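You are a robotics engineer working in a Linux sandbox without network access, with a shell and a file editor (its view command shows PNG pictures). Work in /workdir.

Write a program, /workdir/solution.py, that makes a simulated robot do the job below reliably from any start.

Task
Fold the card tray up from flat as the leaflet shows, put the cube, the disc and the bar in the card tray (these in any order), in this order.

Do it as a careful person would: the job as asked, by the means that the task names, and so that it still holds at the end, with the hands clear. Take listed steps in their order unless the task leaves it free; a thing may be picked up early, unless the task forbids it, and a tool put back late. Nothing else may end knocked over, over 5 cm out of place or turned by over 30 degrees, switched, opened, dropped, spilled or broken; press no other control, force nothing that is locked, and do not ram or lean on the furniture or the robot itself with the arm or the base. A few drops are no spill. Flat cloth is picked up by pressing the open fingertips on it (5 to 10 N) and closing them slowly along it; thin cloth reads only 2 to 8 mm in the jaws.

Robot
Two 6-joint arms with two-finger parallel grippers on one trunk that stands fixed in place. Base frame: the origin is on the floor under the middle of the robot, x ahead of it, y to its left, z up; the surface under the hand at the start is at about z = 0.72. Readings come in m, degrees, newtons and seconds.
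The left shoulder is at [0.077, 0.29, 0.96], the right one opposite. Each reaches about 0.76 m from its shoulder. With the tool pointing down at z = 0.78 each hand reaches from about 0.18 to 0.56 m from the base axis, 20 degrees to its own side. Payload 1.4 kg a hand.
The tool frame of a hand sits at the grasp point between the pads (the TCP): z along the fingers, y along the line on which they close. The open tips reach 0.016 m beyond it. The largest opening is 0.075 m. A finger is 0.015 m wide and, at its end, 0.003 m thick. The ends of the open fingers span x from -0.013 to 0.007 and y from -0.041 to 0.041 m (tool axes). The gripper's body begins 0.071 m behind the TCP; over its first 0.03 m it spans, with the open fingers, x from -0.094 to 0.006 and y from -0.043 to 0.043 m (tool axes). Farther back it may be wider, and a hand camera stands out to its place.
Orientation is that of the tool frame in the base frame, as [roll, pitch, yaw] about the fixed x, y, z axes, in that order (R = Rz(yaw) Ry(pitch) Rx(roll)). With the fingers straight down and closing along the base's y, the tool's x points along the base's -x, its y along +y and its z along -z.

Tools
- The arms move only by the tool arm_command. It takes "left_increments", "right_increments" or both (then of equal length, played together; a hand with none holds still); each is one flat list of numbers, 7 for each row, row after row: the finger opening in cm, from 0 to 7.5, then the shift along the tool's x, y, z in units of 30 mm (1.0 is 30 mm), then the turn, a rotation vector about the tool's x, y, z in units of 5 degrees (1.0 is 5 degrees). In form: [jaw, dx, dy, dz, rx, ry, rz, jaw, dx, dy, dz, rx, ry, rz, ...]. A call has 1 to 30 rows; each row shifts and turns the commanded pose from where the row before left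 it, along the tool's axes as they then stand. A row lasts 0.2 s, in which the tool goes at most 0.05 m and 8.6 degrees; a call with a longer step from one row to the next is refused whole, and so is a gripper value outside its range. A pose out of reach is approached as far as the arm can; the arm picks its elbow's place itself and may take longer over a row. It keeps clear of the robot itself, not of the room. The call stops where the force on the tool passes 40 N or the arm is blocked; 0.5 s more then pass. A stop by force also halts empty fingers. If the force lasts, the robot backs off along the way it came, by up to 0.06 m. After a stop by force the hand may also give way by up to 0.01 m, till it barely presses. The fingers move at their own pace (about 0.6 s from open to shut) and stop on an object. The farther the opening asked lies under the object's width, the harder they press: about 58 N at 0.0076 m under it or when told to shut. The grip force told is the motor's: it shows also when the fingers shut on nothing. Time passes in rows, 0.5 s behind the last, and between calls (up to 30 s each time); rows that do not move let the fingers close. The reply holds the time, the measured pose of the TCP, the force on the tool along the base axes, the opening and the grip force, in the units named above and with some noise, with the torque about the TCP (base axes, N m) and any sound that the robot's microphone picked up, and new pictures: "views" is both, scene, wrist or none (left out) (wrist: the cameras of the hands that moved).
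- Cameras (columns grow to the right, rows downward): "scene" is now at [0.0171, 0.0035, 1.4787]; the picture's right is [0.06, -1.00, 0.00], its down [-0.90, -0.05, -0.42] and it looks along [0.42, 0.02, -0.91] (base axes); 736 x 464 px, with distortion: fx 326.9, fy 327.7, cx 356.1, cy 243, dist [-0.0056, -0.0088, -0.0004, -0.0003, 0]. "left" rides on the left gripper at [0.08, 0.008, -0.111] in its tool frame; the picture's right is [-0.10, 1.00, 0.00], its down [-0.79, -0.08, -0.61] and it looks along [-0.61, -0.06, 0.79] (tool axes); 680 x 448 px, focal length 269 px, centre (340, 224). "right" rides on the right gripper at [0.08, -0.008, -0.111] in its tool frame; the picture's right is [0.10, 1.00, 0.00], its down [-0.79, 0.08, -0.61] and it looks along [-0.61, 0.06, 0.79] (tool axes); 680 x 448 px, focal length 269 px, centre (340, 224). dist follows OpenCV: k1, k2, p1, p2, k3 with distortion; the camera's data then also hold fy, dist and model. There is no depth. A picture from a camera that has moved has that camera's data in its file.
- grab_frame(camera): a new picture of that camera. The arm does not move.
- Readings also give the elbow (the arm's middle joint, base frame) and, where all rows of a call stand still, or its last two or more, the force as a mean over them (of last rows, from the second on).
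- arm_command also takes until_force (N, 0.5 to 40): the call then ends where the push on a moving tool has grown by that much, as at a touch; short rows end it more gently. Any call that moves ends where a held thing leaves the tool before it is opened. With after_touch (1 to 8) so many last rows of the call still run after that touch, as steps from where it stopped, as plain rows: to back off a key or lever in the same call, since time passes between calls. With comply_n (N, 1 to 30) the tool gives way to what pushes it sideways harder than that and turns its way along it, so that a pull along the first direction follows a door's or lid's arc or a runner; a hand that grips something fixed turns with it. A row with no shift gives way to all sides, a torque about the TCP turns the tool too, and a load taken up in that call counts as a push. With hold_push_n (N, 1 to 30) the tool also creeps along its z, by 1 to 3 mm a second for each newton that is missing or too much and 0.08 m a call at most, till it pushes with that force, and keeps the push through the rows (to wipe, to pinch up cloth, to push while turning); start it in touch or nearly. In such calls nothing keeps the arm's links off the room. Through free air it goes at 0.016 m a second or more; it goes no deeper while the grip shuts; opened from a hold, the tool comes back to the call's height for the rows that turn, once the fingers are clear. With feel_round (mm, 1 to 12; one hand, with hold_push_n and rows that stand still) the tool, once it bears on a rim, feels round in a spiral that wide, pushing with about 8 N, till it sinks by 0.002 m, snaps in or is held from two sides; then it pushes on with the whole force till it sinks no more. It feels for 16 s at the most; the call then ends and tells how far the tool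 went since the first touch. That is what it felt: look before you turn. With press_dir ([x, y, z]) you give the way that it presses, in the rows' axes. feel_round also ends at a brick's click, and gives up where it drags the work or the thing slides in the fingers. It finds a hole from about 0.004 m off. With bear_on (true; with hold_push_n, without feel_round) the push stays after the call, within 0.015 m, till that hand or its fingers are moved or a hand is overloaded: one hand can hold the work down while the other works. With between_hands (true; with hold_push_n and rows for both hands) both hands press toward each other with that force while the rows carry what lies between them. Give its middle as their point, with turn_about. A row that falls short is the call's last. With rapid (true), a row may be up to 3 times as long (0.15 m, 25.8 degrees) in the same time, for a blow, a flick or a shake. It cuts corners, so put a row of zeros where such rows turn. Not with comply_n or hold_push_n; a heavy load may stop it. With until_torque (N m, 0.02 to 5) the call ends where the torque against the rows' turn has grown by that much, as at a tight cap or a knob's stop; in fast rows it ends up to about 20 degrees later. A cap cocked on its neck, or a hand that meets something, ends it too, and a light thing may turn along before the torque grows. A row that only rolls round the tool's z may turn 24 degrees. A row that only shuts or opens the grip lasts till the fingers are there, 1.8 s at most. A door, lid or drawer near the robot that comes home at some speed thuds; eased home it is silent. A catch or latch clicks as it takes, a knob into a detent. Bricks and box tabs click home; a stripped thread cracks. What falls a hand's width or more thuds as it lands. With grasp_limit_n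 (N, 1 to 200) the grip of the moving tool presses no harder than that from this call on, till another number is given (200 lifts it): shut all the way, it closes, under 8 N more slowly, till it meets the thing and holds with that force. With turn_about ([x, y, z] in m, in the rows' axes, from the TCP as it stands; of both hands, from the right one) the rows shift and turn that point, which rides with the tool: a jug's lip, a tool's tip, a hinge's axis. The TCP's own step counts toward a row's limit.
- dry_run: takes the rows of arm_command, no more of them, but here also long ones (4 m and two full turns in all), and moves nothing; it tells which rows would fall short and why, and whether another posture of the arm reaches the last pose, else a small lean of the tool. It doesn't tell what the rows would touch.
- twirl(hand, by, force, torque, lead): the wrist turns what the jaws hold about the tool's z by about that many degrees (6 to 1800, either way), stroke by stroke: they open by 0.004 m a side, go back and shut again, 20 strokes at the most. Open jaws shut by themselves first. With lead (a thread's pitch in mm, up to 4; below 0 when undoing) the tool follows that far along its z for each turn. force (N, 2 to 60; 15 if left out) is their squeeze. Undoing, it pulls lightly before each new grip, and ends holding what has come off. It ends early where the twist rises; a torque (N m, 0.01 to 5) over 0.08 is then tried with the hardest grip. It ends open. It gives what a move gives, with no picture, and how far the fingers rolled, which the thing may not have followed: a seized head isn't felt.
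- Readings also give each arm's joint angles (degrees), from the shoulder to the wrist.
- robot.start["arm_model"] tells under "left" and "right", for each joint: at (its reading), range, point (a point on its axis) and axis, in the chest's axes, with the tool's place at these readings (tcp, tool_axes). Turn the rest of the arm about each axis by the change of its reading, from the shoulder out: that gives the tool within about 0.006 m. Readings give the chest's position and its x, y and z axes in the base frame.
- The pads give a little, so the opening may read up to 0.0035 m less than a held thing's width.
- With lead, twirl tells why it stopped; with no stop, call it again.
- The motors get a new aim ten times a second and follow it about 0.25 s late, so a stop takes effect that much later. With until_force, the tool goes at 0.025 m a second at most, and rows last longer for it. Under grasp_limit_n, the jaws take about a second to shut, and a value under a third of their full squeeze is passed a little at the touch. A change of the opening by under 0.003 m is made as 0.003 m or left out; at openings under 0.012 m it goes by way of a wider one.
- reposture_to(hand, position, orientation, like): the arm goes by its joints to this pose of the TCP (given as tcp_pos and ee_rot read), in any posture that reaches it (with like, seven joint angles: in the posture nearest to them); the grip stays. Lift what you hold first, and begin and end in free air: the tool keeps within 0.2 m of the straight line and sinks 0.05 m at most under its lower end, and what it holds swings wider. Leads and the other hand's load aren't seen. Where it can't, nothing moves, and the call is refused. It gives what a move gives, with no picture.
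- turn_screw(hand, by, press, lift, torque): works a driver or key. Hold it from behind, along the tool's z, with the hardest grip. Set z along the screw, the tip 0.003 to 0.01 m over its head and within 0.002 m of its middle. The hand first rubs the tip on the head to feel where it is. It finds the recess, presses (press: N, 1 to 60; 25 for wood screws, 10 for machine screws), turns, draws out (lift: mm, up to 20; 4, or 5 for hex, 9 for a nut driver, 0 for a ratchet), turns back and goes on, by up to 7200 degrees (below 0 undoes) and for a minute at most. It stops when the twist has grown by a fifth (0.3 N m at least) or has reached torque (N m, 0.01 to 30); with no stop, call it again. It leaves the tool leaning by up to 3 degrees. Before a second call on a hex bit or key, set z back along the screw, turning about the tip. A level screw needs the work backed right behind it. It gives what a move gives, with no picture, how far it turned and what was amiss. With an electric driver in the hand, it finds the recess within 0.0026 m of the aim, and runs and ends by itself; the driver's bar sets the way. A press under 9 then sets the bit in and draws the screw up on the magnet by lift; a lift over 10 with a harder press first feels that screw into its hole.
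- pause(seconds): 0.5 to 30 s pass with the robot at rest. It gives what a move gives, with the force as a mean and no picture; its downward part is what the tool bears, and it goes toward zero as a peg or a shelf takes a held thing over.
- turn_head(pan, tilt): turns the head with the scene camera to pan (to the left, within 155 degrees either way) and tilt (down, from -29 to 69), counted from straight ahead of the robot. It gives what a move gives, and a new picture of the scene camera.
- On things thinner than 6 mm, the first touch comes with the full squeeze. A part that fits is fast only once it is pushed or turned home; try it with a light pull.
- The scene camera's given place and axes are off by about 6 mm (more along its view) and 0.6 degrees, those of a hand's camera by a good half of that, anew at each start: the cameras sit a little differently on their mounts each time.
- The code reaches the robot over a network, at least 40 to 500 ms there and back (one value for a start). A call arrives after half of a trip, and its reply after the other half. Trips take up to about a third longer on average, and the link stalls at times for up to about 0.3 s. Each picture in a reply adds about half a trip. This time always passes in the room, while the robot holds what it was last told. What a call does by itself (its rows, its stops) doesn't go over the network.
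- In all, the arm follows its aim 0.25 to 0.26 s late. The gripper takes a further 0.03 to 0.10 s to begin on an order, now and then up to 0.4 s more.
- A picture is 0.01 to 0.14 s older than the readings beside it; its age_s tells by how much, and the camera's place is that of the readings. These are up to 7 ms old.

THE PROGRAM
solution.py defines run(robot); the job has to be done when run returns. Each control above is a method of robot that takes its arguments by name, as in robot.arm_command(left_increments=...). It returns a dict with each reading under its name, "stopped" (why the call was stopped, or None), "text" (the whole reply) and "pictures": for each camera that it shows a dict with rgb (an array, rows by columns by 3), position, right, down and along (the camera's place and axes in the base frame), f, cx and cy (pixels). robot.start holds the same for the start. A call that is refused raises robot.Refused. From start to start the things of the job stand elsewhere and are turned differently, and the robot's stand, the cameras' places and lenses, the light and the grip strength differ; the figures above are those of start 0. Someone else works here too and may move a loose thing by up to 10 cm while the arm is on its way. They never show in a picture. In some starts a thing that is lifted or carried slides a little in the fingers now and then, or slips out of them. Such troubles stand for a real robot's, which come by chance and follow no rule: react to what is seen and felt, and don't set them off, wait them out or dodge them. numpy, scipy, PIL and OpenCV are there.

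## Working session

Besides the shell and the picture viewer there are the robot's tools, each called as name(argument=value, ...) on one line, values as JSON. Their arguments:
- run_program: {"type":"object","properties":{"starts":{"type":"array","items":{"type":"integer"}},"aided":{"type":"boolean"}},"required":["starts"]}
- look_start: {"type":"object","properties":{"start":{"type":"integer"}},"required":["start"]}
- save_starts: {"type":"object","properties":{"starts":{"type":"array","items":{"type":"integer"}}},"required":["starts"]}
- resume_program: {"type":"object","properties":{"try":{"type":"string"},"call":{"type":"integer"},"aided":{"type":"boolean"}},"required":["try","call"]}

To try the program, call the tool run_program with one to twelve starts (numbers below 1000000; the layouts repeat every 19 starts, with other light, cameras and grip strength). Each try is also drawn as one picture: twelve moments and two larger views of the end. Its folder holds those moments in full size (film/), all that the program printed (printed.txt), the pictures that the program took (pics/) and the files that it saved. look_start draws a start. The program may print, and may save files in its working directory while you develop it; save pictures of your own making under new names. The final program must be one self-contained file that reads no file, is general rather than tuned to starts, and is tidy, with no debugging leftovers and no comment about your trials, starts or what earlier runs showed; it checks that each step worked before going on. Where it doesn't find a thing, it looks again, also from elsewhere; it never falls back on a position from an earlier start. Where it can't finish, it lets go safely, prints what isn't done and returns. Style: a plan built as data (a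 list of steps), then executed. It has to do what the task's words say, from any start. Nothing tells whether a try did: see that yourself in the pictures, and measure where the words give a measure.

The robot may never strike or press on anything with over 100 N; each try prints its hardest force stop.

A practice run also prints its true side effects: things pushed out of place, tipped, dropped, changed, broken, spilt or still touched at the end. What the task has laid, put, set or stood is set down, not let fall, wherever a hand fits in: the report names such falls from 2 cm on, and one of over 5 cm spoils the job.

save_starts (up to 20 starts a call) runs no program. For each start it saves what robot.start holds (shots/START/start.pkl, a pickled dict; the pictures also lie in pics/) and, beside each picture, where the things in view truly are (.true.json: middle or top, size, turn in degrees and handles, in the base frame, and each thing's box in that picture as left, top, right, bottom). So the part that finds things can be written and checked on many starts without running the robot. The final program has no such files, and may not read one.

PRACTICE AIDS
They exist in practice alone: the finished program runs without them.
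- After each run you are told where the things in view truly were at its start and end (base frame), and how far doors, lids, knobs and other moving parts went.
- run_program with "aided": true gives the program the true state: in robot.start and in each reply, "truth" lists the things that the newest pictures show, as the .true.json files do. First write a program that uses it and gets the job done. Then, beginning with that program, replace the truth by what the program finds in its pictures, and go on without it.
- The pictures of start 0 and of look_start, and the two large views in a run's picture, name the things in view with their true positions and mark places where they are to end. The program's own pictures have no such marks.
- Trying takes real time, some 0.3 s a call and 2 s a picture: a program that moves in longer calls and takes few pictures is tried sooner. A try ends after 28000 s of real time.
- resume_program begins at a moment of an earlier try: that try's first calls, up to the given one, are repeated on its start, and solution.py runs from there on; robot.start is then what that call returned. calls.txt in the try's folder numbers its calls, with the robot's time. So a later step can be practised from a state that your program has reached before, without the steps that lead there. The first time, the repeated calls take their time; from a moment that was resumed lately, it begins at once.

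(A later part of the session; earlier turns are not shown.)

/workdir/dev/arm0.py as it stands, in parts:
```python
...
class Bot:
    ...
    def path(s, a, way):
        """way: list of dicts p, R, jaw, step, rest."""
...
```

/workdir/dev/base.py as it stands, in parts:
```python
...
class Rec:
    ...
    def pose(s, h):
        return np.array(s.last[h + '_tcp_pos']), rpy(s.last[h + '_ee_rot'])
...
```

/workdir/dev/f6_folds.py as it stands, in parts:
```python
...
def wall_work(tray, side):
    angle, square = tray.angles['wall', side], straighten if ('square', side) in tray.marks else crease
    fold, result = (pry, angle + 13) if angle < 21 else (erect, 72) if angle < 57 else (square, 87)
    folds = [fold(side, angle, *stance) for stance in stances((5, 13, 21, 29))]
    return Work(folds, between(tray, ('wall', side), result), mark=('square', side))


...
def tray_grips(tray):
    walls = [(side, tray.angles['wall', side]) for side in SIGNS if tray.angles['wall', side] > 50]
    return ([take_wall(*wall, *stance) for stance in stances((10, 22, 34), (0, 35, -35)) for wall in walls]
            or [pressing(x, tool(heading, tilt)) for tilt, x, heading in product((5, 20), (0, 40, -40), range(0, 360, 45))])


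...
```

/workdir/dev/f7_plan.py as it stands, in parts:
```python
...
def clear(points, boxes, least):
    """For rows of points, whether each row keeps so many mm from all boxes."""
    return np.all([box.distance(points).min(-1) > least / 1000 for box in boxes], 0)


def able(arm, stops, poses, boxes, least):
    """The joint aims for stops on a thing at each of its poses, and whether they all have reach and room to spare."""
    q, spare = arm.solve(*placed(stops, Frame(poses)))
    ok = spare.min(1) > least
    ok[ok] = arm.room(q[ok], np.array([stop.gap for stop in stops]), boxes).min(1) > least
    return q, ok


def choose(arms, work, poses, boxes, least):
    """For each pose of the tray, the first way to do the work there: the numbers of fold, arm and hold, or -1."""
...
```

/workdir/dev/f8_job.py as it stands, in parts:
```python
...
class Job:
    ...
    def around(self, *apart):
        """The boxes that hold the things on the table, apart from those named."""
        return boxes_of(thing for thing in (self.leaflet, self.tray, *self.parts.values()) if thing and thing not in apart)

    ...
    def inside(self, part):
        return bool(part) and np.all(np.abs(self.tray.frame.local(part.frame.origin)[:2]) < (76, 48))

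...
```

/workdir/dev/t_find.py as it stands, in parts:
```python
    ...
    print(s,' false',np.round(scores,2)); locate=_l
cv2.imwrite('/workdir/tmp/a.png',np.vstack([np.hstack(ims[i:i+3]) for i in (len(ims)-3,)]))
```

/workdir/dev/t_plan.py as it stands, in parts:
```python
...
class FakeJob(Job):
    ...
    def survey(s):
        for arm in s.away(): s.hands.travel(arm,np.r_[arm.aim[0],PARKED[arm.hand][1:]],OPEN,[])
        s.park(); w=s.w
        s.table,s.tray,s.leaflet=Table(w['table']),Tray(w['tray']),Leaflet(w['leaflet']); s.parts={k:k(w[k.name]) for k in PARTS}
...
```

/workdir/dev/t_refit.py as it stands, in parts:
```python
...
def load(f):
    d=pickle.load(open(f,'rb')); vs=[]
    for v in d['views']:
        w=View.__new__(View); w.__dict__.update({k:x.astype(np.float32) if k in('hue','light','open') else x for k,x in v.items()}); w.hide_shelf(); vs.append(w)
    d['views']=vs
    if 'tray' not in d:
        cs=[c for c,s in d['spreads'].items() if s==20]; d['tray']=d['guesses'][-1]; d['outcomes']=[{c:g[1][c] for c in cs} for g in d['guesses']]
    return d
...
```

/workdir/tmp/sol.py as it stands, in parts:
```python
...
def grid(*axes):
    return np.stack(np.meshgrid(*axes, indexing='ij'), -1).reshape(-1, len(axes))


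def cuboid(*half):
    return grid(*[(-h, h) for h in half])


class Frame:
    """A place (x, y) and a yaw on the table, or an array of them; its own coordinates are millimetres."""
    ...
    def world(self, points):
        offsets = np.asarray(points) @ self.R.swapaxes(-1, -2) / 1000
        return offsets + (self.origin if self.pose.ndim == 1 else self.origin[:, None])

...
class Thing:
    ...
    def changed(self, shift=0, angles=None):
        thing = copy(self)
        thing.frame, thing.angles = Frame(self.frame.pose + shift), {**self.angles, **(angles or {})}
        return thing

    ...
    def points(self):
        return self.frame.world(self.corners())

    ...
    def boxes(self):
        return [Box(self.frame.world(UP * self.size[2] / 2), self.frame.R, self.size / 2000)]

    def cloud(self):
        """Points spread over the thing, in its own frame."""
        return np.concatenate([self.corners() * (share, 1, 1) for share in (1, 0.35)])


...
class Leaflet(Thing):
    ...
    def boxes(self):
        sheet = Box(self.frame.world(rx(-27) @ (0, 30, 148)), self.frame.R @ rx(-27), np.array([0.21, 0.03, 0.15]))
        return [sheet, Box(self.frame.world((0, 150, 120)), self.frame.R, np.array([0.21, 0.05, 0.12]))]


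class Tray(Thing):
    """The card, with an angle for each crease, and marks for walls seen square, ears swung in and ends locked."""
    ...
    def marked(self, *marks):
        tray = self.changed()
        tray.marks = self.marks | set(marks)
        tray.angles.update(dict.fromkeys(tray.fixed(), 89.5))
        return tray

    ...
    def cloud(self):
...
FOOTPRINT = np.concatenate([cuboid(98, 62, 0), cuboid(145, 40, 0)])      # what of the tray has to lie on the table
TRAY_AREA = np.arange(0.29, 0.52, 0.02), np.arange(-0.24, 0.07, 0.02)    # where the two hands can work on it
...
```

```bash
cd /workdir/dev; cat f7*.py f8*.py
```

```text
# ---------------------------------------------------------------------------------------------------- planning

FOOTPRINT = np.concatenate([cuboid(98, 62, 0), cuboid(145, 40, 0)])      # what of the tray has to lie on the table
TRAY_AREA = np.arange(0.29, 0.52, 0.02), np.arange(-0.24, 0.07, 0.02)    # where the two hands can work on it
# Where a hand's camera may look from: the hand's heading off the arm's, its tilt and roll, and the distance.
GAZES = grid(np.arange(-100, 101, 20), np.arange(-10, 51, 10), (-20, 0, 20), (0.22, 0.28))
SIGHT = unit(np.array([-0.4, 0, 0.92]))             # a line of sight past the fingertips, in tool axes


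def first(findings):
    return next(filter(None, findings), None)


def boxes_of(things):
    return [box for thing in things for box in thing.boxes()]


def clear(points, boxes, least):
    """For rows of points, whether each row keeps so many mm from all boxes."""
    return np.all([box.distance(points).min(-1) > least / 1000 for box in boxes], 0)


def able(arm, stops, poses, boxes, least):
    """The joint aims for stops on a thing at each of its poses, and whether they all have reach and room to spare."""
    q, spare = arm.solve(*placed(stops, Frame(poses)))
    ok = spare.min(1) > least
    ok[ok] = arm.room(q[ok], np.array([stop.gap for stop in stops]), boxes).min(1) > least
    return q, ok


def choose(arms, work, poses, boxes, least):
    """For each pose of the tray, the first way to do the work there: the numbers of fold, arm and hold, or -1."""
    choice, holds = np.full((len(poses), 3), -1), {}
    for (i, fold), (k, arm) in product(enumerate(work.folds), enumerate(arms)):
        left = np.flatnonzero(choice[:, 0] < 0)
        q, ok = able(arm, fold, poses[left], boxes, least)
        for j, held in enumerate(work.holds if ok.any() else []):
            both = ok & (choice[left, 0] < 0)
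            if held:
                if (k, j) not in holds:
                    holds[k, j] = able(arms[1 - k], held, poses, boxes, least)
                both &= holds[k, j][1][left]
                others = arms[1 - k].balls(holds[k, j][0][left[both], -1:], held[-1].gap)
                both[both] = arm.room(q[both], np.array([stop.gap for stop in fold]), [], others).min(1) > 0
            choice[left[both]] = i, k, j
    return choice


def find_carry(arms, thing, grips, goals, costs, boxes, lifts):
    """The cheapest way to take the thing to one of the goals: the arm, grip, goal and lift, or None."""
    start, offers = thing.frame.pose, []
    goals = np.column_stack([goals[:, :2], start[2] + wrap(goals[:, 2] - start[2])])
    costs = costs + norm(goals[:, :2] - start[:2]) * 2 + np.abs(goals[:, 2] - start[2]) / 150
    for (rank, grip), arm in product(enumerate(grips), arms):
        if able(arm, grip, start[None], boxes, 3)[1][0]:
            fits = np.flatnonzero(able(arm, grip, goals, boxes, 3)[1])
            offers += [(costs[k] + rank / len(grips), arm, grip, goals[k]) for k in fits[np.argsort(costs[fits])[:40]]]
    cloud = thing.cloud()
    for _, arm, grip, goal in sorted(offers, key=lambda offer: offer[0])[:400]:
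        for lift in [0] if grip[2].press else lifts:
            swept = Frame(np.linspace(start, goal, 16)).world(cloud + UP * max(lift - thing.droop, 0))
            if clear(swept[2:], boxes + [SHELF], 6).all() and able(arm, carry(grip, start, goal, lift), WORLD.pose[None], boxes, 2)[1][0]:
                return arm, grip, goal, lift


def find_move(arms, thing, grips, goals, costs, stations, boxes, lifts, fetching=()):
    """A carry to one of the goals, or else to a station from which another grip leads on."""
    direct = find_carry(arms, thing, grips, goals, costs, boxes, lifts)
    if direct:
        return direct
    onward = np.full(len(stations), np.inf)
    for (rank, grip), arm in product(enumerate(grips), arms):
        if able(arm, grip, goals, boxes, 3)[1].any():
            left = np.flatnonzero(np.isinf(onward))
            onward[left[able(arm, grip, stations[left], boxes, 10)[1]]] = 2 * rank / len(grips)
    useful = np.isfinite(onward) & (norm((stations - thing.frame.pose) * (1, 1, 0.002)) > 0.04)
    return (find_carry(arms, thing, grips, stations[useful], onward[useful], boxes, (25, *lifts))
            or find_carry(arms, thing, fetching, stations[useful], onward[useful], boxes, (25, *lifts)))


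def viewpoints(arm, points, boxes):
    """Joint aims from which the hand's camera looks at these points, the camera's places and the shares in view."""
    turned, tilt, roll, distance = GAZES.T
    target = points.mean(0)
    R = tool(atan2(*(target - arm.chain.foot)[1::-1]) + turned, tilt, roll)
    eyes = target - R @ SIGHT * distance[:, None]
    q, spare = arm.solve(eyes - R @ arm.lens[0], R)
    right, down, along = np.moveaxis((points - eyes[:, None]) @ (R @ arm.lens[1]), -1, 0)
    seen = ((np.abs(right) < 1.2 * along) & (down > -0.8 * along) & (down < 0.15 * along)).mean(1)
    ok = (spare > 8) & (arm.room(q, OPEN, boxes) > 30)
    return q[ok], eyes[ok], seen[ok]


# ---------------------------------------------------------------------------------------------------- the job

HEAD_POSES = ((-12, 58), (-22, 64), (0, 52))        # pan and tilt
SLOTS = {Bar: (0,), Cube: (52, -52), Disc: (52, -52)}       # where along the tray each part may go


class Job:
    """What is known of the things on the table, and the actions that change them."""

    def __init__(self, robot):
        self.hands = Hands(robot)
        self.arms = self.hands.arms[::-1]
        self.table = self.tray = self.leaflet = None
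        self.parts, self.placed, self.clicks = {}, set(), defaultdict(list)
        self.calibrated, self.head_poses = False, cycle(HEAD_POSES)

    def around(self, *apart):
        """The boxes that hold the things on the table, apart from those named."""
        return boxes_of(thing for thing in (self.leaflet, self.tray, *self.parts.values()) if thing and thing not in apart)

    def away(self):
        return [arm for arm in self.arms if norm(arm.aim - PARKED[arm.hand]) > 0.1]

    def park(self, busy=None):
        for arm in sorted(set(self.away()) - {busy}, key=lambda arm: -arm.tip(arm.q)[0][2]):
            self.hands.travel(arm, PARKED[arm.hand], OPEN, self.around())

    def let_go(self):
        for arm in sorted(self.away(), key=lambda arm: arm is not self.hands.mover):
            with suppress(Trouble):
                self.hands.withdraw(arm)

    # ------------------------------------------------------------------------------------------------ looking

    def survey(self):
        """Finds the table, the flat blank, the leaflet and the parts."""
        for arm in self.away():
            self.hands.travel(arm, np.r_[arm.aim[0], PARKED[arm.hand][1:]], OPEN, [])
        self.park()
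        self.hands.call('turn_head', **dict(zip(('pan', 'tilt'), next(self.head_poses))))
        scene = self.hands.view('scene')
        self.table = table_top(scene)
        self.leaflet = locate(scene, scene.paper(), Leaflet((*self.table.middle, -135)), 0.35, np.arange(-60, 61, 5))[0]
        blank, quality = fit_tray([scene], Tray((*self.table.middle, -135)), [{}], 0.35, np.arange(-88, 90, 4))
        if quality < 0.45:
            raise Trouble('the blank is not to be seen')
        self.tray = blank
        self.find_parts(scene)

    def find_parts(self, view, kinds=PARTS):
        """Notes where the view shows these parts on the table."""
        free = cv2.erode(view.outline(self.table)[0], np.ones((3, 3))) * view.without(boxes_of([self.leaflet, self.tray]))
        for kind in [kind for kind in kinds if kind not in self.placed]:
            part, score = locate(view, view.part(kind) * free, kind((*self.table.middle, 0)), self.table.span, np.arange(0, kind.period, 15))
            if score > 0.55:
                self.parts[kind], free = part, free * view.without(part.boxes())

    def calibrate(self):
        """Shows the blank to each hand's camera from many sides, and fits the errors of the arms and cameras to it."""
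        shots, tips = [(self.hands.cameras['scene'], self.hands.view('scene'), self.tray)], []
        for arm in self.arms:
            aims, _, seen = viewpoints(arm, self.tray.points(), self.around())
            aims, picks, points = aims[seen > 0.6 * seen.max(initial=0)], [PARKED[arm.hand]], []
            for _ in range(min(8, len(aims))):
                picks.append(aims[norm((aims[:, None] - picks) * (2, 1, 1, 1, 1, 0.5)).min(1).argmax()])
            for aim in sorted(picks[1:], key=lambda aim: aim[5]):
                with suppress(Trouble):
                    self.hands.travel(arm, aim, OPEN, self.around())
                view = self.hands.view(arm.hand)
                shots.append((arm, view, locate(view, view.card(), self.tray, 0.05, np.arange(-12, 13, 4))[0]))
                points.append([fingertip(view.light, guess) for guess in arm.fingertips(view, arm.errors)])
            points = [pair for pair in points if all(point is not None for point in pair)]
            tips += [(arm, view, np.median(points, 0))] if points else []
            self.park()
        before = self.tray
        self.look()
        if norm(self.tray.points() - before.points()).max() > 0.005:
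            raise Trouble('the blank was moved meanwhile')
        for reach in (14, 5):
            edges = [(carrier, view, trace(view, blank, reach)) for carrier, view, blank in shots]
            self.tray, misses = calibrate([edge for edge in edges if len(edge[2][0]) > 20], tips, self.tray)
            for carrier, view, _ in shots:
                view.pos, view.R = carrier.camera(view, carrier.errors)
            shots = [(carrier, view, self.tray) for carrier, view, _ in shots]
        if len(misses) < 9 or np.median(misses) > 1:
            raise Trouble('the pictures of the blank do not agree')
        self.calibrated, self.table = True, table_top(shots[0][1])
        self.leaflet = climb(fitness(shots[0][1], shots[0][1].paper()), self.leaflet)
        self.find_parts(shots[0][1])

    def gaze(self, arm, points, frame=None):
        """A list with a hand camera's view of the points, if the arm can get one; with a frame, from over its x axis."""
        aims, eyes, seen = viewpoints(arm, points, self.around())
        if not len(aims):
            return []
        aside = np.abs(frame.local(eyes)[:, 1]) / 200 if frame else norm(eyes - points.mean(0))
        self.hands.travel(arm, aims[np.argmax(seen - aside - norm(aims - arm.aim) / 1000)], OPEN, self.around())
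        return [self.hands.view(arm.hand)]

    def look(self, arms=(), outcomes=({},)):
        """Measures the tray's place and creases anew, in views of these hands' cameras and of the scene camera."""
        corners = np.concatenate([np.arange(len(Tray.FLAT)), *[CARRIED[crease] for crease in outcomes[0]] * 3])
        views = []
        for arms, span, turn in ((arms, 0.05, 15), ((), 0.25, 88), (self.arms, 0.25, 88)):
            for arm in arms:
                views += self.gaze(arm, self.tray.points()[corners], self.tray.frame)
                self.park()
            self.park()
            scene = self.hands.view('scene')
            tray, quality = fit_tray(views + [scene], self.tray, outcomes, span, np.arange(-turn, turn + 1, 5))
            if quality > 0.5:
                self.tray = tray.marked(*[('square', side) for side in SIGNS if tray.angles['wall', side] > SQUARE],
                                        *[('locked', end) for end in SIGNS
                                          if tray.angles['outer', end] > 75 and len(self.clicks['locked', end]) > 1])
                return self.find_parts(scene)
        raise Trouble('the tray is not to be seen')

    def seek(self, kind):
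        """Searches the table for a part, with the scene camera turned anew and then with the hands' cameras."""
        self.hands.call('turn_head', **dict(zip(('pan', 'tilt'), next(self.head_poses))))
        self.find_parts(self.hands.view('scene'))
        middle = np.r_[self.table.middle, TABLE]
        for arm, corner in product(self.arms[::-1], (middle, *self.table.points()[::len(self.table.points()) // 5 or 1])):
            if kind in self.parts:
                break
            for view in self.gaze(arm, (corner + middle) / 2 + cuboid(0.1, 0.1, 0)):
                self.find_parts(view, [kind])
            self.park()

    def spot(self, view, part):
        """The part as a hand's camera shows it near its expected place, or None."""
        seen, score = locate(view, view.part(part), part, 0.04, np.arange(-part.period / 2, part.period / 2, 7.5))
        return (seen.changed(UP * (part.frame.yaw - seen.frame.yaw)) if isinstance(part, Disc) else seen) if score > 0.55 else None

    def inside(self, part):
        return bool(part) and np.all(np.abs(self.tray.frame.local(part.frame.origin)[:2]) < (76, 48))

    def approach(self, arm, stop, thing):
        """Brings a hand to its first stop over a thing."""
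        self.hands.travel(arm, arm.solve(*placed([stop], thing.frame))[0][0], 0 if stop.grip else stop.gap, self.around())

    def check_tray(self, arm):
        """Makes sure, from the hand that is about to touch it, that the tray is still in its place."""
        view = self.hands.view(arm.hand)
        score = fitness(view, view.card())
        if score(self.tray) < 0.9 * score(climb(score, self.tray, sizes=(32, 16, 8))):
            raise Trouble('the tray is not where it was')

    # ------------------------------------------------------------------------------------------------ working

    @contextmanager
    def watching(self, arms, outcomes=({},)):
        """Looks at the tray after an action, also if that was broken off."""
        try:
            yield
        except Trouble:
            self.let_go()
            self.park()
            self.look(arms, outcomes)
            raise
        self.look(arms, outcomes)

    def fold(self, stage):
        """Does one of the stage's works, or else moves the tray to where that can be done."""
        boxes, here = self.around(self.tray), self.tray.frame.pose[None]
        for work in stage(self.tray):
            fold, k, held = choose(self.arms, work, here, boxes, 3)[0]
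            if fold >= 0:
                break
        else:
            return self.move_tray(stage)
        arm, holder, stops, holding = self.arms[k], self.arms[1 - k], work.folds[fold], work.holds[held]
        self.hands.heard = self.clicks[work.mark]
        self.tray.marks -= {work.mark}
        with self.watching([arm], work.outcomes):
            for n, (mover, way) in enumerate([(holder, holding), (arm, stops)][not holding:]):
                self.approach(mover, way[0], self.tray)
                if n == 0:
                    self.check_tray(mover)
                self.hands.follow(mover, self.tray.frame, way[1:])
            if work.mark in Tray.CREASES:           # an ear is hard to see, but it was felt in the grip all the way
                self.tray = self.tray.marked(work.mark)
            if holding:
                self.hands.follow(holder, self.tray.frame, holding[:1])
                self.hands.travel(holder, PARKED[holder.hand], OPEN, self.around())

    def plan_tray(self, works):
        """A move of the tray to where as many as may be of these works can be done in turn, or None."""
        boxes, grips = self.around(self.tray), tray_grips(self.tray)
        places = grid(*TRAY_AREA, [self.tray.frame.yaw] if grips[0][2].press else np.arange(-180, 180, 10))
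        frames, prospects = Frame(places), []
        stations = places[(self.table.inside(frames.world(FOOTPRINT)).min(1) > 0) & clear(frames.world(self.tray.cloud()), boxes, 15)]
        goals, costs = stations, np.zeros(len(stations))
        for work in works:
            choice = choose(self.arms, work, goals, boxes, 10)[:, 0]
            if not np.any(choice >= 0):
                break
            goals, costs = goals[choice >= 0], (costs + choice / len(work.folds))[choice >= 0]
            prospects.append((goals, costs))
        return first(find_move(self.arms, self.tray, grips, goals, costs, stations, boxes, (40, 75)) for goals, costs in prospects[::-1])

    def move_tray(self, stage):
        move = first(self.plan_tray(ahead(stage, self.tray, work)) for work in stage(self.tray))
        if not move:
            raise Trouble('there is no room to go on')
        arm, grip, goal, lift = move
        with self.watching([arm]):
            self.approach(arm, grip[0], self.tray)
            self.check_tray(arm)
            self.hands.follow(arm, WORLD, carry(grip, self.tray.frame.pose, goal, lift)[1:])
            self.tray = self.tray.changed(goal - self.tray.frame.pose)

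    def plan_part(self, part):
        """A move of the part into the tray, or to where it is better reached."""
        boxes, cloud = self.around(part, self.tray) + self.tray.boxes()[1:], part.cloud()
        yaws = [yaw for yaw in range(0, 360, 15) if np.abs(cloud @ rz(yaw)[0]).max() < 24]
        spots = grid(SLOTS[type(part)], (0, -12, 12), yaws)
        goals = self.tray.frame.world(spots) * (1, 1, 0) + (spots + self.tray.frame.yaw) * UP
        fits, costs = clear(Frame(goals).world(cloud), boxes, 9), np.abs(spots[:, 1]) / 60
        stations = part.frame.pose + grid(*[np.arange(-0.24, 0.25, 0.03)] * 2, np.arange(-90, 91, 30))
        points = Frame(stations).world(cloud)
        free = (self.table.inside(points).min(1) > 20) & clear(points, self.around(part), 40)
        move = find_move(self.arms, part, part_grips(part), goals[fits], costs[fits], stations[free], boxes, (68,), far_grips(part))
        if not move:
            raise Trouble(f'the {part.name} cannot be reached')
        return move

    def put(self, kind):
        """Takes a part into the tray, or a stage nearer to it."""
        if kind not in self.parts:
            self.seek(kind)
        for _ in range(3):
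            if kind not in self.parts:
                raise Trouble(f'the {kind.name} is not to be seen')
            part = self.parts[kind]
            arm, grip, goal, lift = self.plan_part(part)
            self.park(arm)
            self.approach(arm, grip[0], part)
            seen = self.spot(self.hands.view(arm.hand), part)
            self.parts.pop(kind)
            self.parts |= {kind: seen} if seen else {}
            if seen and norm(seen.points() - part.points()).max() < 0.012:
                break
        else:
            raise Trouble(f'the {kind.name} does not stay in its place')
        stops = carry(grip, seen.frame.pose, goal, lift)
        with self.watching([]):
            self.hands.follow(arm, WORLD, stops)
            seen = self.spot(self.hands.view(arm.hand), kind(goal))
            if self.inside(seen):
                self.parts[kind] = seen
                self.placed.add(kind)


# ---------------------------------------------------------------------------------------------------- the plan

@dataclass
class Step:
    aim: str
    done: callable              # tells of the job whether the aim is reached
    act: callable               # brings the job a move nearer to it
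    moves: int                  # how many of these it may take


def folding(aim, moves):
    return Step(aim, lambda job: not STAGES[aim](job.tray), partial(Job.fold, stage=STAGES[aim]), moves)


def putting(kind):
    return Step(f'put the {kind.name} in the tray', lambda job: kind in job.placed, partial(Job.put, kind=kind), 8)


PLAN = [Step('find the blank', lambda job: job.tray, Job.survey, 4),
        Step('learn where the hands truly are', lambda job: job.calibrated, Job.calibrate, 3),
        folding('stand the long walls up', 24),
        folding('crease the long walls square', 8),
        folding('swing the ears in', 14),
        folding('roll the ends over and lock their tabs', 16),
        *[putting(kind) for kind in PARTS]]


def carry_out(job, plan):
    """Takes the steps in order; gives those that are left undone."""
    for number, step in enumerate(plan):
        for _ in range(step.moves):
            if step.done(job):
                break
            try:
                step.act(job)
            except Trouble as trouble:
                print(f'{step.aim}: {trouble}')
                job.let_go()
                with suppress(Trouble):
                    job.park()
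        if not step.done(job):
            return plan[number:]
    return []


def run(robot):
    undone = carry_out(Job(robot), PLAN)
    print('Not done: ' + '; '.join(step.aim for step in undone) if undone else 'The tray is folded and holds the three parts.')
```

```bash
cd /workdir/dev; cat dh.py t_plan.py; cat /workdir/tmp/q3.py; cat lg.py
```

```text
# ======================================================================== dev harness
import pickle, time, traceback, os
np.set_printoptions(precision=1, suppress=True, linewidth=200)
RESUME, UNTIL, ACTS, VERBOSE = None, 99, 999, False
class Halt(Exception): pass
class Spy:
    def __init__(s, robot, state):
        s.r, s.Refused, s.log = robot, robot.Refused, []
        s.start = state['start'] if state else dict(robot.start)
        s.n, s.known = (state['n'], state['known']) if state else (0, {})
        s.t = robot.start['time_s']; s.note(robot.start)
    def note(s, o):
        if o.get('pictures') and 'truth' in o: s.known.update({t['name']: t for t in o['truth']})
        s.t = o.get('time_s', s.t)
    def __getattr__(s, name):
        def f(**kw):
            if VERBOSE and name == 'arm_command': kw['views'] = VERBOSE
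            o = getattr(s.r, name)(**kw); s.n += 1; s.note(o)
            s.log.append((s.n, name, kw, {k: bool(v) if k == 'pictures' else v for k, v in o.items()}))
            for line in o['text'].split('\n'):
                if not line.startswith(('left_', 'right_', 'chest', 'head', 'time', 'left joints', 'right joints', 'truth', 'stops so far')) and line.strip() not in ('', 'taken'): print(f'   [{s.n}]', line[:150])
            return o
        return f
def short(c): return c[0][0] + ''.join('+' if k > 0 else '-' for k in c[1:])
def true_angles(job):
    K = job.hands.robot.known
    if 'card tray' not in K: return {}
    f = 1 if abs(wrap(K['card tray']['yaw'] - job.tray.frame.yaw)) < 90 else -1
    E, S = {f: 'right', -f: 'left'}, {f: 'back', -f: 'front'}
    name = lambda c: f'{S[c[1]]} wall' if c[0] == 'wall' else f'{E[c[1]]} {S[c[2]]} ear' if c[0] == 'ear' else E[c[1]] + {'outer': ' outer wall', 'top': ' wall top', 'inner': ' inner wall'}[c[0]]
    return {c: K.get('card tray ' + name(c), {'now': np.nan})['now'] for c in Tray.CREASES}
def report(job):
    if not job.tray: return ''
    K, T, t = job.hands.robot.known, true_angles(job), job.tray
    s = f'({t.frame.pose[0]:.3f},{t.frame.pose[1]:.3f},{wrap(t.frame.yaw):.0f})'
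    if T: s += f" err {(t.frame.pose[:2] - K['card tray']['centre'][:2]) * 1000} {wrap(t.frame.yaw - K['card tray']['yaw'], 180):.0f}"
    old = getattr(job, 'shown', {}); job.shown = {c: (a, T.get(c, a)) for c, a in t.angles.items()}
    for c, (a, b) in reversed(job.shown.items()):
        if max(abs(a - old.get(c, (0, 0))[0]), abs(b - old.get(c, (0, 0))[1])) > 2.5: s += f' {short(c)} {a:.0f}' + (f'/{b:.0f}' if T else '')
        else: job.shown[c] = old.get(c, (0, 0))
    return s
def parts_report(job):
    K = job.hands.robot.known
    return ' '.join(f"{k.name}{'*' * (k in job.placed)} " + (f"{(p.frame.pose[:2] - K[k.name]['centre'][:2]) * 1000}{wrap(p.frame.yaw - K[k.name]['yaw'] - 90, k.period):.0f}" if k.name in K else str(p.frame.pose * (1000, 1000, 1))) for k, p in job.parts.items())
def save_state(job):
    spy = job.hands.robot
    d = dict(start=spy.start, n=spy.n, known=spy.known, head=dict(job.hands.cameras['scene'].__dict__),
             arms=[{k: v for k, v in a.__dict__.items() if k != 'chain'} for a in job.hands.arms],
             table=job.table and job.table.points()[:, :2], tray=job.tray and (job.tray.frame.pose, job.tray.angles), marks=job.tray and job.tray.marks, leaflet=job.leaflet and job.leaflet.frame.pose,
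             parts={k.name: p.frame.pose for k, p in job.parts.items()}, placed=[k.name for k in job.placed],
             rest={k: v for k, v in job.__dict__.items() if k not in ('hands', 'arms', 'table', 'tray', 'leaflet', 'parts', 'placed', 'head_poses', 'shown')})
    pickle.dump(d, open(f'state_{spy.n}.pkl', 'wb'))
def load_state(job, d):
    job.hands.cameras['scene'].__dict__.update(d['head'])
    for a, v in zip(job.hands.arms, d['arms']): a.__dict__.update(v)
    if d['tray']: job.table, job.tray, job.leaflet = Table(d['table']), Tray(*d['tray']), Leaflet(d['leaflet'])
    if d['tray']: job.tray = job.tray.marked(*d.get('marks', d['rest'].get('marks', ())))
    job.parts = {k: k(d['parts'][k.name]) for k in PARTS if k.name in d['parts']}; job.placed = {k for k in PARTS if k.name in d['placed']}
    job.__dict__.update({k: v for k, v in d['rest'].items() if k != 'clicks' or 'marks' in d['rest'] or 'marks' in d})
def pack(view): return {k: v.astype(np.float16) if k in ('hue', 'light', 'open') else v for k, v in view.__dict__.items()}
_fit_tray, _follow, FITS, NOTES = fit_tray, Hands.follow, [], []
def fit_tray(views, tray, outcomes, span, yaws):
    out = _fit_tray(views, tray, outcomes, span, yaws); NOTES.append(f'q{out[1]:.2f}')
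    pickle.dump(dict(views=[pack(v) for v in views], tray=(tray.frame.pose, tray.angles), marks=tray.marks, outcomes=outcomes, span=span, yaws=yaws,
                     out=(out[0].frame.pose, out[0].angles, out[1]), truth=JOB.tray and true_angles(JOB), known=JOB.hands.robot.known), open(f'fit_{JOB.hands.robot.n}.pkl', 'wb'))
    return out
def follow(self, arm, frame, stops):
    if len(stops) > 1:
        R = stops[0].R
        NOTES.append(f'{arm.hand[0]}{len(stops)}@{self.robot.n}')
    _follow(self, arm, frame, stops)
Hands.follow = follow
def wrapped(step):
    def act(job):
        global ACTS
        if ACTS <= 0: raise Halt
        ACTS -= 1
        try: step.act(job)
        finally:
            print(f"{job.hands.robot.n} t{job.hands.robot.t:.0f} {step.aim.split()[0]} {' '.join(NOTES)} {report(job)} {parts_report(job) if step.aim.split()[0] in ('put', 'find', 'learn') else ''}"); NOTES.clear()
            if not job.away(): save_state(job)
    return replace(step, act=act)
def run(robot):
    global JOB
    state = RESUME and pickle.load(open('/workdir/runs/' + RESUME, 'rb'))
    if state: open('resumed.txt', 'w').write(RESUME)
    spy = Spy(robot, state); JOB = job = Job(spy)
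    if state: load_state(job, state); report(job) if job.tray else 0
    try:
        if 'experiment' in globals(): return experiment(job)
        undone = carry_out(job, [wrapped(s) for s in PLAN[state['step'] if state and 'step' in state else FIRST:UNTIL]])
        print('UNDONE', [s.aim for s in undone][:1], 'clicks', {k: len(v) for k, v in job.clicks.items() if v})
    except Halt: print('halt')
    except Exception: print(traceback.format_exc()[-900:])
    finally: pickle.dump(spy.log, open('log.pkl', 'wb'))
FIRST = 0
"""dev: runs the plan against an ideal kinematic world, on the saved layouts"""
import sys,pickle,json,time,numpy as np
src=''.join(open(f'/workdir/dev/{f}.py').read() for f in 'f1_base f2_things f3_see f4_arm f5_move f6_folds f7_plan f8_job'.split())
open('/workdir/tmp/sol.py','w').write(src); exec(compile(src,'/workdir/tmp/sol.py','exec'))
np.set_printoptions(precision=3,suppress=True,linewidth=200)
WORLDS=pickle.load(open('/workdir/dev/worlds.pkl','rb'))
class Robot:
    Refused=RuntimeError
    def __init__(s,n): s.start=pickle.load(open(f'/workdir/shots/{n}/start.pkl','rb'))
class FakeHands(Hands):
    rows=0
    def call(s,control,**kw): return {}
    def view(s,camera): return None
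    def settle(s,arm): pass
    def play(s,arm,rows,limit=FIRM,**o):
        p,R=arm.chain.forward(np.vstack([arm.aim,rows[:,:6]]))[:2]
        if norm(np.diff(p,axis=0)).max()>0.05 or norm(rotvec(R[:-1].swapaxes(1,2)@R[1:])).max()>8.6: print('  LONG ROW',norm(np.diff(p,axis=0)).max(),norm(rotvec(R[:-1].swapaxes(1,2)@R[1:])).max())
        arm.aim=arm.q=rows[-1,:6]; arm.jaw=rows[-1,6]; arm.width=arm.jaw or s.expect; arm.push=np.nan; s.rows+=len(rows)
    def follow(s,arm,frame,stops):
        s.expect=next((p.gap for p in stops if p.grip and p.gap),0); s.last=arm.hand,stops; Hands.follow(s,arm,frame,stops)
class FakeJob(Job):
    def __init__(s,n):
        Job.__init__(s,Robot(n)); s.hands.__class__=FakeHands; s.hands.expect=0; s.w=WORLDS[n]; s.story=[]
    def survey(s):
        for arm in s.away(): s.hands.travel(arm,np.r_[arm.aim[0],PARKED[arm.hand][1:]],OPEN,[])
        s.park(); w=s.w
        s.table,s.tray,s.leaflet=Table(w['table']),Tray(w['tray']),Leaflet(w['leaflet']); s.parts={k:k(w[k.name]) for k in PARTS}
    def calibrate(s): s.calibrated=True
    def check_tray(s,arm): pass
    def spot(s,view,part): s.parts[type(part)]=part; return part
    def look(s,arms=(),outcomes=({},)):
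        for arm in arms:
            if not s.gaze(arm,s.tray.points(),s.tray.frame): s.story.append('NOGAZE')
        s.park(); s.tray=s.tray.changed(0,outcomes[0]); o=outcomes[0]
        if len(o)==3: s.tray=s.tray.marked(('locked',list(o)[0][1]))
        s.tray=s.tray.marked(*[('square',k) for k in SIGNS if s.tray.angles['wall',k]>SQUARE])
        hand=(arms[0].hand if arms else s.hands.last[0])[0]
        if o: c=list(o)[0]; s.story.append(f"{hand}:{c[0][0]}{''.join('+' if k>0 else '-' for k in c[1:])}{o[c]:.0f}")
        elif arms: s.story.append(f"[{hand} {s.tray.frame.pose[0]:.2f},{s.tray.frame.pose[1]:.2f},{wrap(s.tray.frame.yaw):.0f}]")
        else: s.story.append(f"{hand}:part{len(s.placed)}")
PLAN[0].act,PLAN[1].act=FakeJob.survey,FakeJob.calibrate
if __name__=='__main__':
    for n in map(int,sys.argv[1:]) if sys.argv[1:] else range(19):
        if WORLDS[n].get('bad'): continue
        t=time.time(); job=FakeJob(n); undone=carry_out(job,PLAN)
        print(n,np.array(job.w['tray']),' '.join(job.story),'| UNDONE '+undone[0].aim if undone else '| ok',f'{time.time()-t:.0f}s rows {job.hands.rows}',flush=True)
import sys; sys.argv=sys.argv[:1]; sys.path.insert(0,'/workdir/dev')
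from t_plan import *
for n in (12,16,8,17):
    job=FakeJob(n); job.survey(); part=job.parts[Bar]; print(n,part.frame.pose)
    boxes=job.around(part,job.tray)
    for arm in job.arms:
        best=[]
        for g in far_grips(part):
            q,sp=arm.solve(*placed(g,part.frame)); room=arm.room(q,np.array([s.gap for s in g]),boxes)
            h=atan2(g[0].R[1,2],g[0].R[0,2]); best.append((min(sp.min(),room.min()),round(h),round(90+np.degrees(np.arcsin(g[0].R[2,2]))),sp.round(1),room.round(1)))
        for b in sorted(best,key=lambda b:-b[0])[:2]: print('  ',arm.hand,b[1:])
"""dev: python lg.py RUN a b  -> readings of calls a..b in the tray frame of the last state before a"""
import os,sys,pickle,glob,re,numpy as np
exec(''.join(open(f'/workdir/dev/{f}.py').read() for f in 'f1_base f2_things f3_see f4_arm'.split()))
np.set_printoptions(precision=1,suppress=True,linewidth=200)
run=glob.glob(f'/workdir/runs/{sys.argv[1]}'.replace(':','_start')+('' if ':' in sys.argv[1] else '*'))[0]; a,b=int(sys.argv[2]),int(sys.argv[3])
if len(sys.argv)>4: sf='/workdir/runs/'+sys.argv[4]
else:
    k=max([n for f in glob.glob(run+'/state_*.pkl') if (n:=int(re.findall(r'state_(\d+)',f)[0]))<a],default=None)
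    sf=f'{run}/state_{k}.pkl' if k is not None else '/workdir/runs/'+open(run+'/resumed.txt').read()
d=pickle.load(open(sf,'rb')); arms={}
for h,v in zip(HANDS,d['arms']): arms[h]=Arm(d['start'],h); arms[h].__dict__.update(v)
F=Frame(d['tray'][0])
def ang(R):
    R=F.R.T@R@np.diag([-1,1,-1]); h,t,r=Rotation.from_matrix(R).as_euler('ZYX',degrees=True); return f'h{h:.0f} t{-t:.0f} r{r:.0f}'
for n,name,kw,o in pickle.load(open(run+'/log.pkl','rb')):
    if not a<=n<=b or 'left_tcp_pos' not in o: continue
    hs=[h for h in HANDS if f'{h}_increments' in kw] or (hs if name=='pause' else [])
    for h in hs:
        arm=arms[h]; arm.read(o); p,R=arm.tip(arm.q); rows=np.reshape(kw.get(f'{h}_increments',[0]*7),(-1,7))
        T=' '.join(f"{''.join(w[0] for w in t['name'].split()[2:])}={t['now']:.0f}" for t in o.get('truth',[]) if abs(t.get("now",0))>2 and (not os.environ.get("ONLY") or re.search(os.environ["ONLY"],t["name"]))) if o.get('pictures') else ''
        print(n,h[0],len(rows) if name!='pause' else 'P',f'tip {F.local(p)} {ang(R)} F {F.R.T@o[h+"_ft_force"]} jaw {rows[-1,0]*10:.0f}/{arm.width:.1f} g{o[h+"_grip_force"]:.0f}',T,o['stopped'] or '')
```

```bash
cd /workdir/dev; (time python t_plan.py 1 12) 2>&1 | tail -30 & (time python t_plan.py 16 0) 2>&1 | tail -30; wait; python /workdir/tmp/q3.py; python - <<E
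import pickle,numpy as np
np.set_printoptions(precision=3,suppress=True,linewidth=200)
W=pickle.load(open('/workdir/dev/worlds.pkl','rb'))
for n in range(19):
    w=W[n]; print(n,'tray',np.array(w['tray']),'leaf',np.array(w['leaflet']),'cube',np.array(w['cube']),'disc',np.array(w['disc']),'bar',np.array(w['bar']))
E
```

```text
crease the long walls square: there is no room to go on
crease the long walls square: there is no room to go on
crease the long walls square: there is no room to go on
crease the long walls square: there is no room to go on
crease the long walls square: there is no room to go on
crease the long walls square: there is no room to go on
crease the long walls square: there is no room to go on
1 [   0.28    -0.202 -126.   ] r:w+13 r:w+26 r:w-13 r:w-26 [r 0.35,-0.20,-126] r:w-72 [r 0.37,-0.10,-90] [l 0.33,-0.10,-70] l:w+72 l:w-87 | UNDONE crease the long walls square 19s rows 918
put the bar in the tray: the bar cannot be reached
put the bar in the tray: the bar cannot be reached
put the bar in the tray: the bar cannot be reached
put the bar in the tray: the bar cannot be reached
put the bar in the tray: the bar cannot be reached
put the bar in the tray: the bar cannot be reached
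put the bar in the tray: the bar cannot be reached
put the bar in the tray: the bar cannot be reached
12 [   0.323   -0.147 -164.   ] r:w+13 r:w+26 r:w+72 r:w-13 r:w-26 r:w-72 r:w+87 r:w-87 [r 0.35,-0.12,-100] r:e++90 r:e+-90 l:e-+90 [r 0.41,-0.04,-100] l:e--90 r:o+31 r:o+90 l:o-31 l:o-90 | UNDONE put the bar in the tray 25s rows 2489

real	0m44.096s
user	0m42.332s
sys	0m1.463s
put the bar in the tray: the bar cannot be reached
put the bar in the tray: the bar cannot be reached
put the bar in the tray: the bar cannot be reached
put the bar in the tray: the bar cannot be reached
put the bar in the tray: the bar cannot be reached
put the bar in the tray: the bar cannot be reached
put the bar in the tray: the bar cannot be reached
put the bar in the tray: the bar cannot be reached
16 [   0.448   -0.158 -158.   ] r:w+13 r:w+26 r:w+72 r:w-13 r:w-26 r:w-72 r:w+87 r:w-87 [r 0.35,-0.12,-100] r:e++90 r:e+-90 l:e-+90 [r 0.37,-0.14,100] r:e--90 r:o+31 l:o+90 r:o-31 r:o-90 | UNDONE put the bar in the tray 22s rows 2487
0 [   0.326   -0.109 -165.   ] r:w+13 r:w+26 r:w+72 r:w-13 r:w-26 r:w-72 r:w+87 r:w-87 [r 0.35,-0.12,-100] r:e++90 r:e+-90 l:e-+90 [r 0.33,-0.10,90] r:e--90 r:o+31 l:o+90 r:o-31 r:o-90 l:part1 l:part2 l:part3 | ok 22s rows 2821

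real	0m44.625s
user	0m43.024s
sys	0m0.899s
12 [  0.735  -0.018 -59.   ]
   right (50, 55, array([-43.2, -43.6, -43.6]), array([66.6,  9.7,  9.7]))
   right (50, 51, array([-54.9, -54.4, -54.4]), array([57.2, 16.4, 16.4]))
   left (30, 55, array([-13.9, -15.1, -15.1]), array([36.8, -3.5, -3.5]))
   left (40, 55, array([-14. , -15.2, -15.2]), array([41.4,  8.1,  8.1]))
16 [ 0.707  0.012 88.   ]
   right (-50, 55, array([-0.2, -1.3, -1.3]), array([71.9,  7. ,  7. ]))
   right (-40, 55, array([ -9.3, -10.1, -10.1]), array([71.4,  7.7,  7.7]))
   left (-130, 55, array([2.6, 1.7, 1.7]), array([54.2,  6.8,  6.8]))
   left (-130, 51, array([-9.1, -9.2, -9.2]), array([54.1, 14.2, 14.2]))
8 [  0.725  -0.117 199.   ]
   right (150, 51, array([14.8, 15. , 15. ]), array([71.2, 13.6, 13.6]))
   right (160, 51, array([24.1, 24. , 24. ]), array([66. , 13.6, 13.6]))
   left (130, 55, array([-56.9, -58.1, -58.1]), array([57.7, 11.3, -3.6]))
   left (140, 55, array([-60.8, -61.9, -61.9]), array([46.4, 11.4, -3.5]))
17 [  0.715   0.043 -47.   ]
   right (50, 55, array([-37.3, -38.1, -38.1]), array([64.9,  9.6,  9.6]))
   right (50, 51, array([-49.6, -49.4, -49.4]), array([73.2, 16.4, 16.4]))
   left (30, 51, array([15.1, 14.8, 14.8]), array([78.6, 13.6, 13.6]))
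   left (20, 51, array([14.5, 14.2, 14.2]), array([78.6, 13.6, 13.6]))
0 tray [   0.326   -0.109 -165.   ] leaf [   0.625   -0.184 -148.878] cube [ 0.438  0.164 66.   ] disc [  0.531   0.146 163.   ] bar [  0.557   0.08  234.   ]
1 tray [   0.28    -0.202 -126.   ] leaf [   0.506   -0.221 -120.122] cube [  0.539  -0.014 -85.   ] disc [0.577 0.087 7.   ] bar [ 0.469  0.1   68.   ]
2 tray [   0.429   -0.195 -111.   ] leaf [   0.585   -0.284 -126.122] cube [  0.526   0.097 -98.   ] disc [   0.707    0.04  -138.   ] bar [ 0.657  0.102 13.   ]
3 tray [   0.375   -0.205 -137.   ] leaf [   0.523   -0.336 -157.658] cube [   0.636    0.042 -165.   ] disc [ 0.692 -0.086 39.   ] bar [  0.54    0.105 217.   ]
4 tray [   0.345   -0.142 -100.   ] leaf [   0.622   -0.277 -147.878] cube [  0.575   0.168 -15.   ] disc [  0.558   0.042 167.   ] bar [  0.501   0.132 258.   ]
5 tray [   0.341   -0.108 -114.   ] leaf [   0.484   -0.256 -140.28 ] cube [   0.679   -0.058 -138.   ] disc [  0.563   0.054 159.   ] bar [  0.652   0.169 200.   ]
6 tray [   0.404   -0.052 -149.   ] leaf [   0.596   -0.21  -115.   ] cube [  0.55    0.197 -84.   ] disc [  0.613   0.104 138.   ] bar [  0.645   0.204 154.   ]
7 tray [   0.305   -0.135 -102.   ] leaf [   0.549   -0.222 -120.   ] cube [   0.416    0.142 -155.   ] disc [ 0.509  0.099 11.   ] bar [  0.584   0.133 154.   ]
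8 tray [   0.332   -0.21  -168.   ] leaf [   0.631   -0.336 -125.634] cube [   0.449   -0.019 -158.   ] disc [   0.633   -0.083 -103.   ] bar [  0.725  -0.117 199.   ]
9 tray [  0.442  -0.201 -99.   ] leaf [   0.514   -0.396 -146.768] cube [ 0.531  0.044 74.   ] disc [   0.392    0.056 -127.   ] bar [  0.65   -0.151 197.   ]
10 tray [   0.384   -0.102 -132.   ] leaf [   0.493   -0.459 -141.939] cube [ 0.686 -0.085 31.   ] disc [   0.667    0.176 -100.   ] bar [  0.578   0.119 -77.   ]
11 tray [   0.292   -0.041 -131.   ] leaf [   0.5    -0.22 -135.  ] cube [  0.522   0.077 147.   ] disc [  0.678   0.117 105.   ] bar [ 0.479  0.188 14.   ]
12 tray [   0.323   -0.147 -164.   ] leaf [   0.534   -0.371 -137.   ] cube [  0.542   0.105 125.   ] disc [  0.644  -0.122 100.   ] bar [  0.735  -0.018 -59.   ]
13 tray [   0.358   -0.118 -133.   ] leaf [   0.56   -0.26 -140.  ] cube [   0.568    0.022 -164.   ] disc [   0.504    0.112 -119.   ] bar [ 0.638  0.109 11.   ]
14 tray [   0.396   -0.134 -122.   ] leaf [   0.555   -0.33  -138.   ] cube [0.381 0.068 3.   ] disc [   0.646    0.028 -162.   ] bar [ 0.619 -0.156 38.   ]
15 tray [   0.374   -0.175 -129.   ] leaf [   0.485   -0.472 -130.72 ] cube [ 0.638 -0.044 37.   ] disc [   0.693    0.094 -121.   ] bar [  0.505   0.056 164.   ]
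16 tray [   0.448   -0.158 -158.   ] leaf [   0.663   -0.171 -138.159] cube [  0.55   0.2  175.  ] disc [  0.486   0.078 108.   ] bar [ 0.707  0.012 88.   ]
17 tray [   0.318   -0.131 -165.   ] leaf [   0.594   -0.303 -124.   ] cube [   0.403    0.051 -155.   ] disc [ 0.579 -0.029 83.   ] bar [  0.715   0.043 -47.   ]
18 tray [   0.455   -0.091 -166.   ] leaf [   0.66   -0.2  -140.  ] cube [ 0.688  0.019 19.   ] disc [ 0.667  0.118 31.   ] bar [ 0.632  0.239 87.   ]
```

```bash
cd /workdir/dev; cat > /workdir/tmp/q4.py <<'E'
import sys; n=int(sys.argv[1]); sys.argv=sys.argv[:1]; sys.path.insert(0,'/workdir/dev')
from t_plan import *
import matplotlib; matplotlib.use('Agg'); import matplotlib.pyplot as plt
job=FakeJob(n); job.survey()
job.tray=Tray((0.33,-0.10,-70)).changed(0,{('wall',1):72,('wall',-1):87}).marked(('square',-1))
work=wall_work(job.tray,1); boxes=job.around(job.tray)
places=grid(*TRAY_AREA,np.arange(-180,180,10)); frames=Frame(places)
on=job.table.inside(frames.world(FOOTPRINT)).min(1)>0; cl=clear(frames.world(job.tray.cloud()),boxes,15)
print(on.sum(),cl.sum(),(on&cl).sum()); st=places[on&cl]
for least in (10,3):
    ch=choose(job.arms,work,st,boxes,least); print(least,(ch[:,0]>=0).sum()); print(np.column_stack([st,ch])[ch[:,0]>=0][:40])
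print([(i,arm.hand) for i,g in enumerate(tray_grips(job.tray)) for arm in job.arms if able(arm,g,job.tray.frame.pose[None],boxes,3)[1][0]])
fig,ax=plt.subplots(figsize=(8,8))
P=job.table.points(); ax.fill(-P[:,1],P[:,0],color='lightblue')
for t in (job.leaflet,job.tray,*job.parts.values()):
    for b in t.boxes():
        c=b.centre+cuboid(*b.half)@b.axes.T; h=ConvexHull(c[:,:2]+np.random.rand(8,2)*1e-5); c=c[h.vertices]; ax.fill(-c[:,1],c[:,0],alpha=.4)
ax.plot([-.3,.3],[.06,.06],'ko'); ax.plot(-st[:,1],st[:,0],'r.'); ax.set_aspect(1); fig.savefig('/workdir/tmp/a.png',dpi=70)
E
python /workdir/tmp/q4.py 1
```

```text
Traceback (most recent call last):
  File "/workdir/tmp/q4.py", line 3, in <module>
    import matplotlib; matplotlib.use('Agg'); import matplotlib.pyplot as plt
    ^^^^^^^^^^^^^^^^^
ModuleNotFoundError: No module named 'matplotlib'
```

```bash
cd /workdir/dev; cat > /workdir/dev/draw.py <<'E'
def draw(job,marks=(),path='/workdir/tmp/a.png'):
    im=np.full((560,640,3),255,np.uint8); uv=lambda p:np.column_stack([320-p[:,1]*640,560-p[:,0]*640]).astype(np.int32)
    cv2.fillConvexPoly(im,uv(job.table.points()),(250,220,190))
    for t in (job.leaflet,job.tray,*job.parts.values()):
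        for b in t.boxes(): cv2.polylines(im,[cv2.convexHull(uv(b.centre+cuboid(*b.half)@b.axes.T))],True,(0,0,0))
    for p in uv(np.array([[.06,.3],[.06,-.3]])): cv2.circle(im,tuple(p.tolist()),8,(0,0,0),-1)
    for p in uv(np.array(marks).reshape(-1,3)): cv2.circle(im,tuple(p.tolist()),2,(0,0,255),-1)
    cv2.imwrite(path,im)
E
echo "exec(open('/workdir/dev/draw.py').read())" > /tmp/l; sed -i "/^WORLDS=/r /tmp/l" t_plan.py; sed -i '/matplotlib/d; /^fig,ax/,$d' /workdir/tmp/q4.py; echo 'draw(job,st)' >> /workdir/tmp/q4.py; python /workdir/tmp/q4.py 1
```

```text
4858 1068 302
10 0
[]
3 98
[[   0.31   -0.24 -120.      4.      0.      0.  ]
 [   0.31   -0.24   60.      7.      0.      0.  ]
 [   0.31   -0.22 -120.      0.      0.      0.  ]
 [   0.31   -0.22 -110.      8.      0.      0.  ]
 [   0.31   -0.22   60.      7.      0.      0.  ]
 [   0.31   -0.2  -120.      0.      0.      0.  ]
 [   0.31   -0.2  -110.      8.      0.      0.  ]
 [   0.31   -0.2    60.      3.      0.      0.  ]
 [   0.31   -0.18 -120.      0.      0.      0.  ]
 [   0.31   -0.18 -110.      8.      0.      0.  ]
 [   0.31   -0.18   60.      3.      0.      0.  ]
 [   0.31   -0.16 -120.      0.      0.      0.  ]
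 [   0.31   -0.16 -110.      4.      0.      0.  ]
 [   0.31   -0.16   60.      3.      0.      0.  ]
 [   0.31   -0.14 -120.      0.      0.      0.  ]
 [   0.31   -0.14 -110.      4.      0.      0.  ]
 [   0.31   -0.14   60.      3.      0.      0.  ]
 [   0.31   -0.12 -120.      0.      0.      0.  ]
 [   0.31   -0.12 -110.      4.      0.      0.  ]
 [   0.31   -0.12   60.      3.      0.      0.  ]
 [   0.31   -0.08 -110.      4.      0.      0.  ]
 [   0.31   -0.06 -110.      4.      0.      0.  ]
 [   0.33   -0.24 -140.      2.      0.      0.  ]
 [   0.33   -0.24 -130.     10.      0.      0.  ]
 [   0.33   -0.24 -120.      0.      0.      0.  ]
 [   0.33   -0.24 -110.      8.      0.      0.  ]
 [   0.33   -0.22 -140.      0.      0.      0.  ]
 [   0.33   -0.22 -130.      0.      0.      0.  ]
 [   0.33   -0.22 -120.      0.      0.      0.  ]
 [   0.33   -0.22 -110.      4.      0.      0.  ]
 [   0.33   -0.22   70.     13.      0.      0.  ]
 [   0.33   -0.2  -130.      0.      0.      0.  ]
 [   0.33   -0.2  -120.      0.      0.      0.  ]
 [   0.33   -0.2  -110.      4.      0.      0.  ]
 [   0.33   -0.2    50.     23.      0.      0.  ]
 [   0.33   -0.2    60.      3.      0.      0.  ]
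 [   0.33   -0.2    70.     13.      0.      0.  ]
 [   0.33   -0.18 -130.      0.      0.      0.  ]
 [   0.33   -0.18 -120.      0.      0.      0.  ]
 [   0.33   -0.18 -110.      4.      0.      0.  ]]
[(1, 'right'), (3, 'right'), (3, 'left'), (5, 'right'), (7, 'right'), (7, 'left'), (11, 'left'), (12, 'right'), (13, 'right'), (14, 'left'), (15, 'left'), (16, 'right'), (17, 'right'), (19, 'right'), (19, 'left'), (20, 'right'), (21, 'right'), (22, 'left'), (23, 'left'), (24, 'right'), (25, 'right'), (26, 'left'), (27, 'left'), (28, 'right'), (29, 'right'), (30, 'left'), (31, 'left'), (32, 'right'), (33, 'right'), (34, 'left'), (35, 'left')]
```

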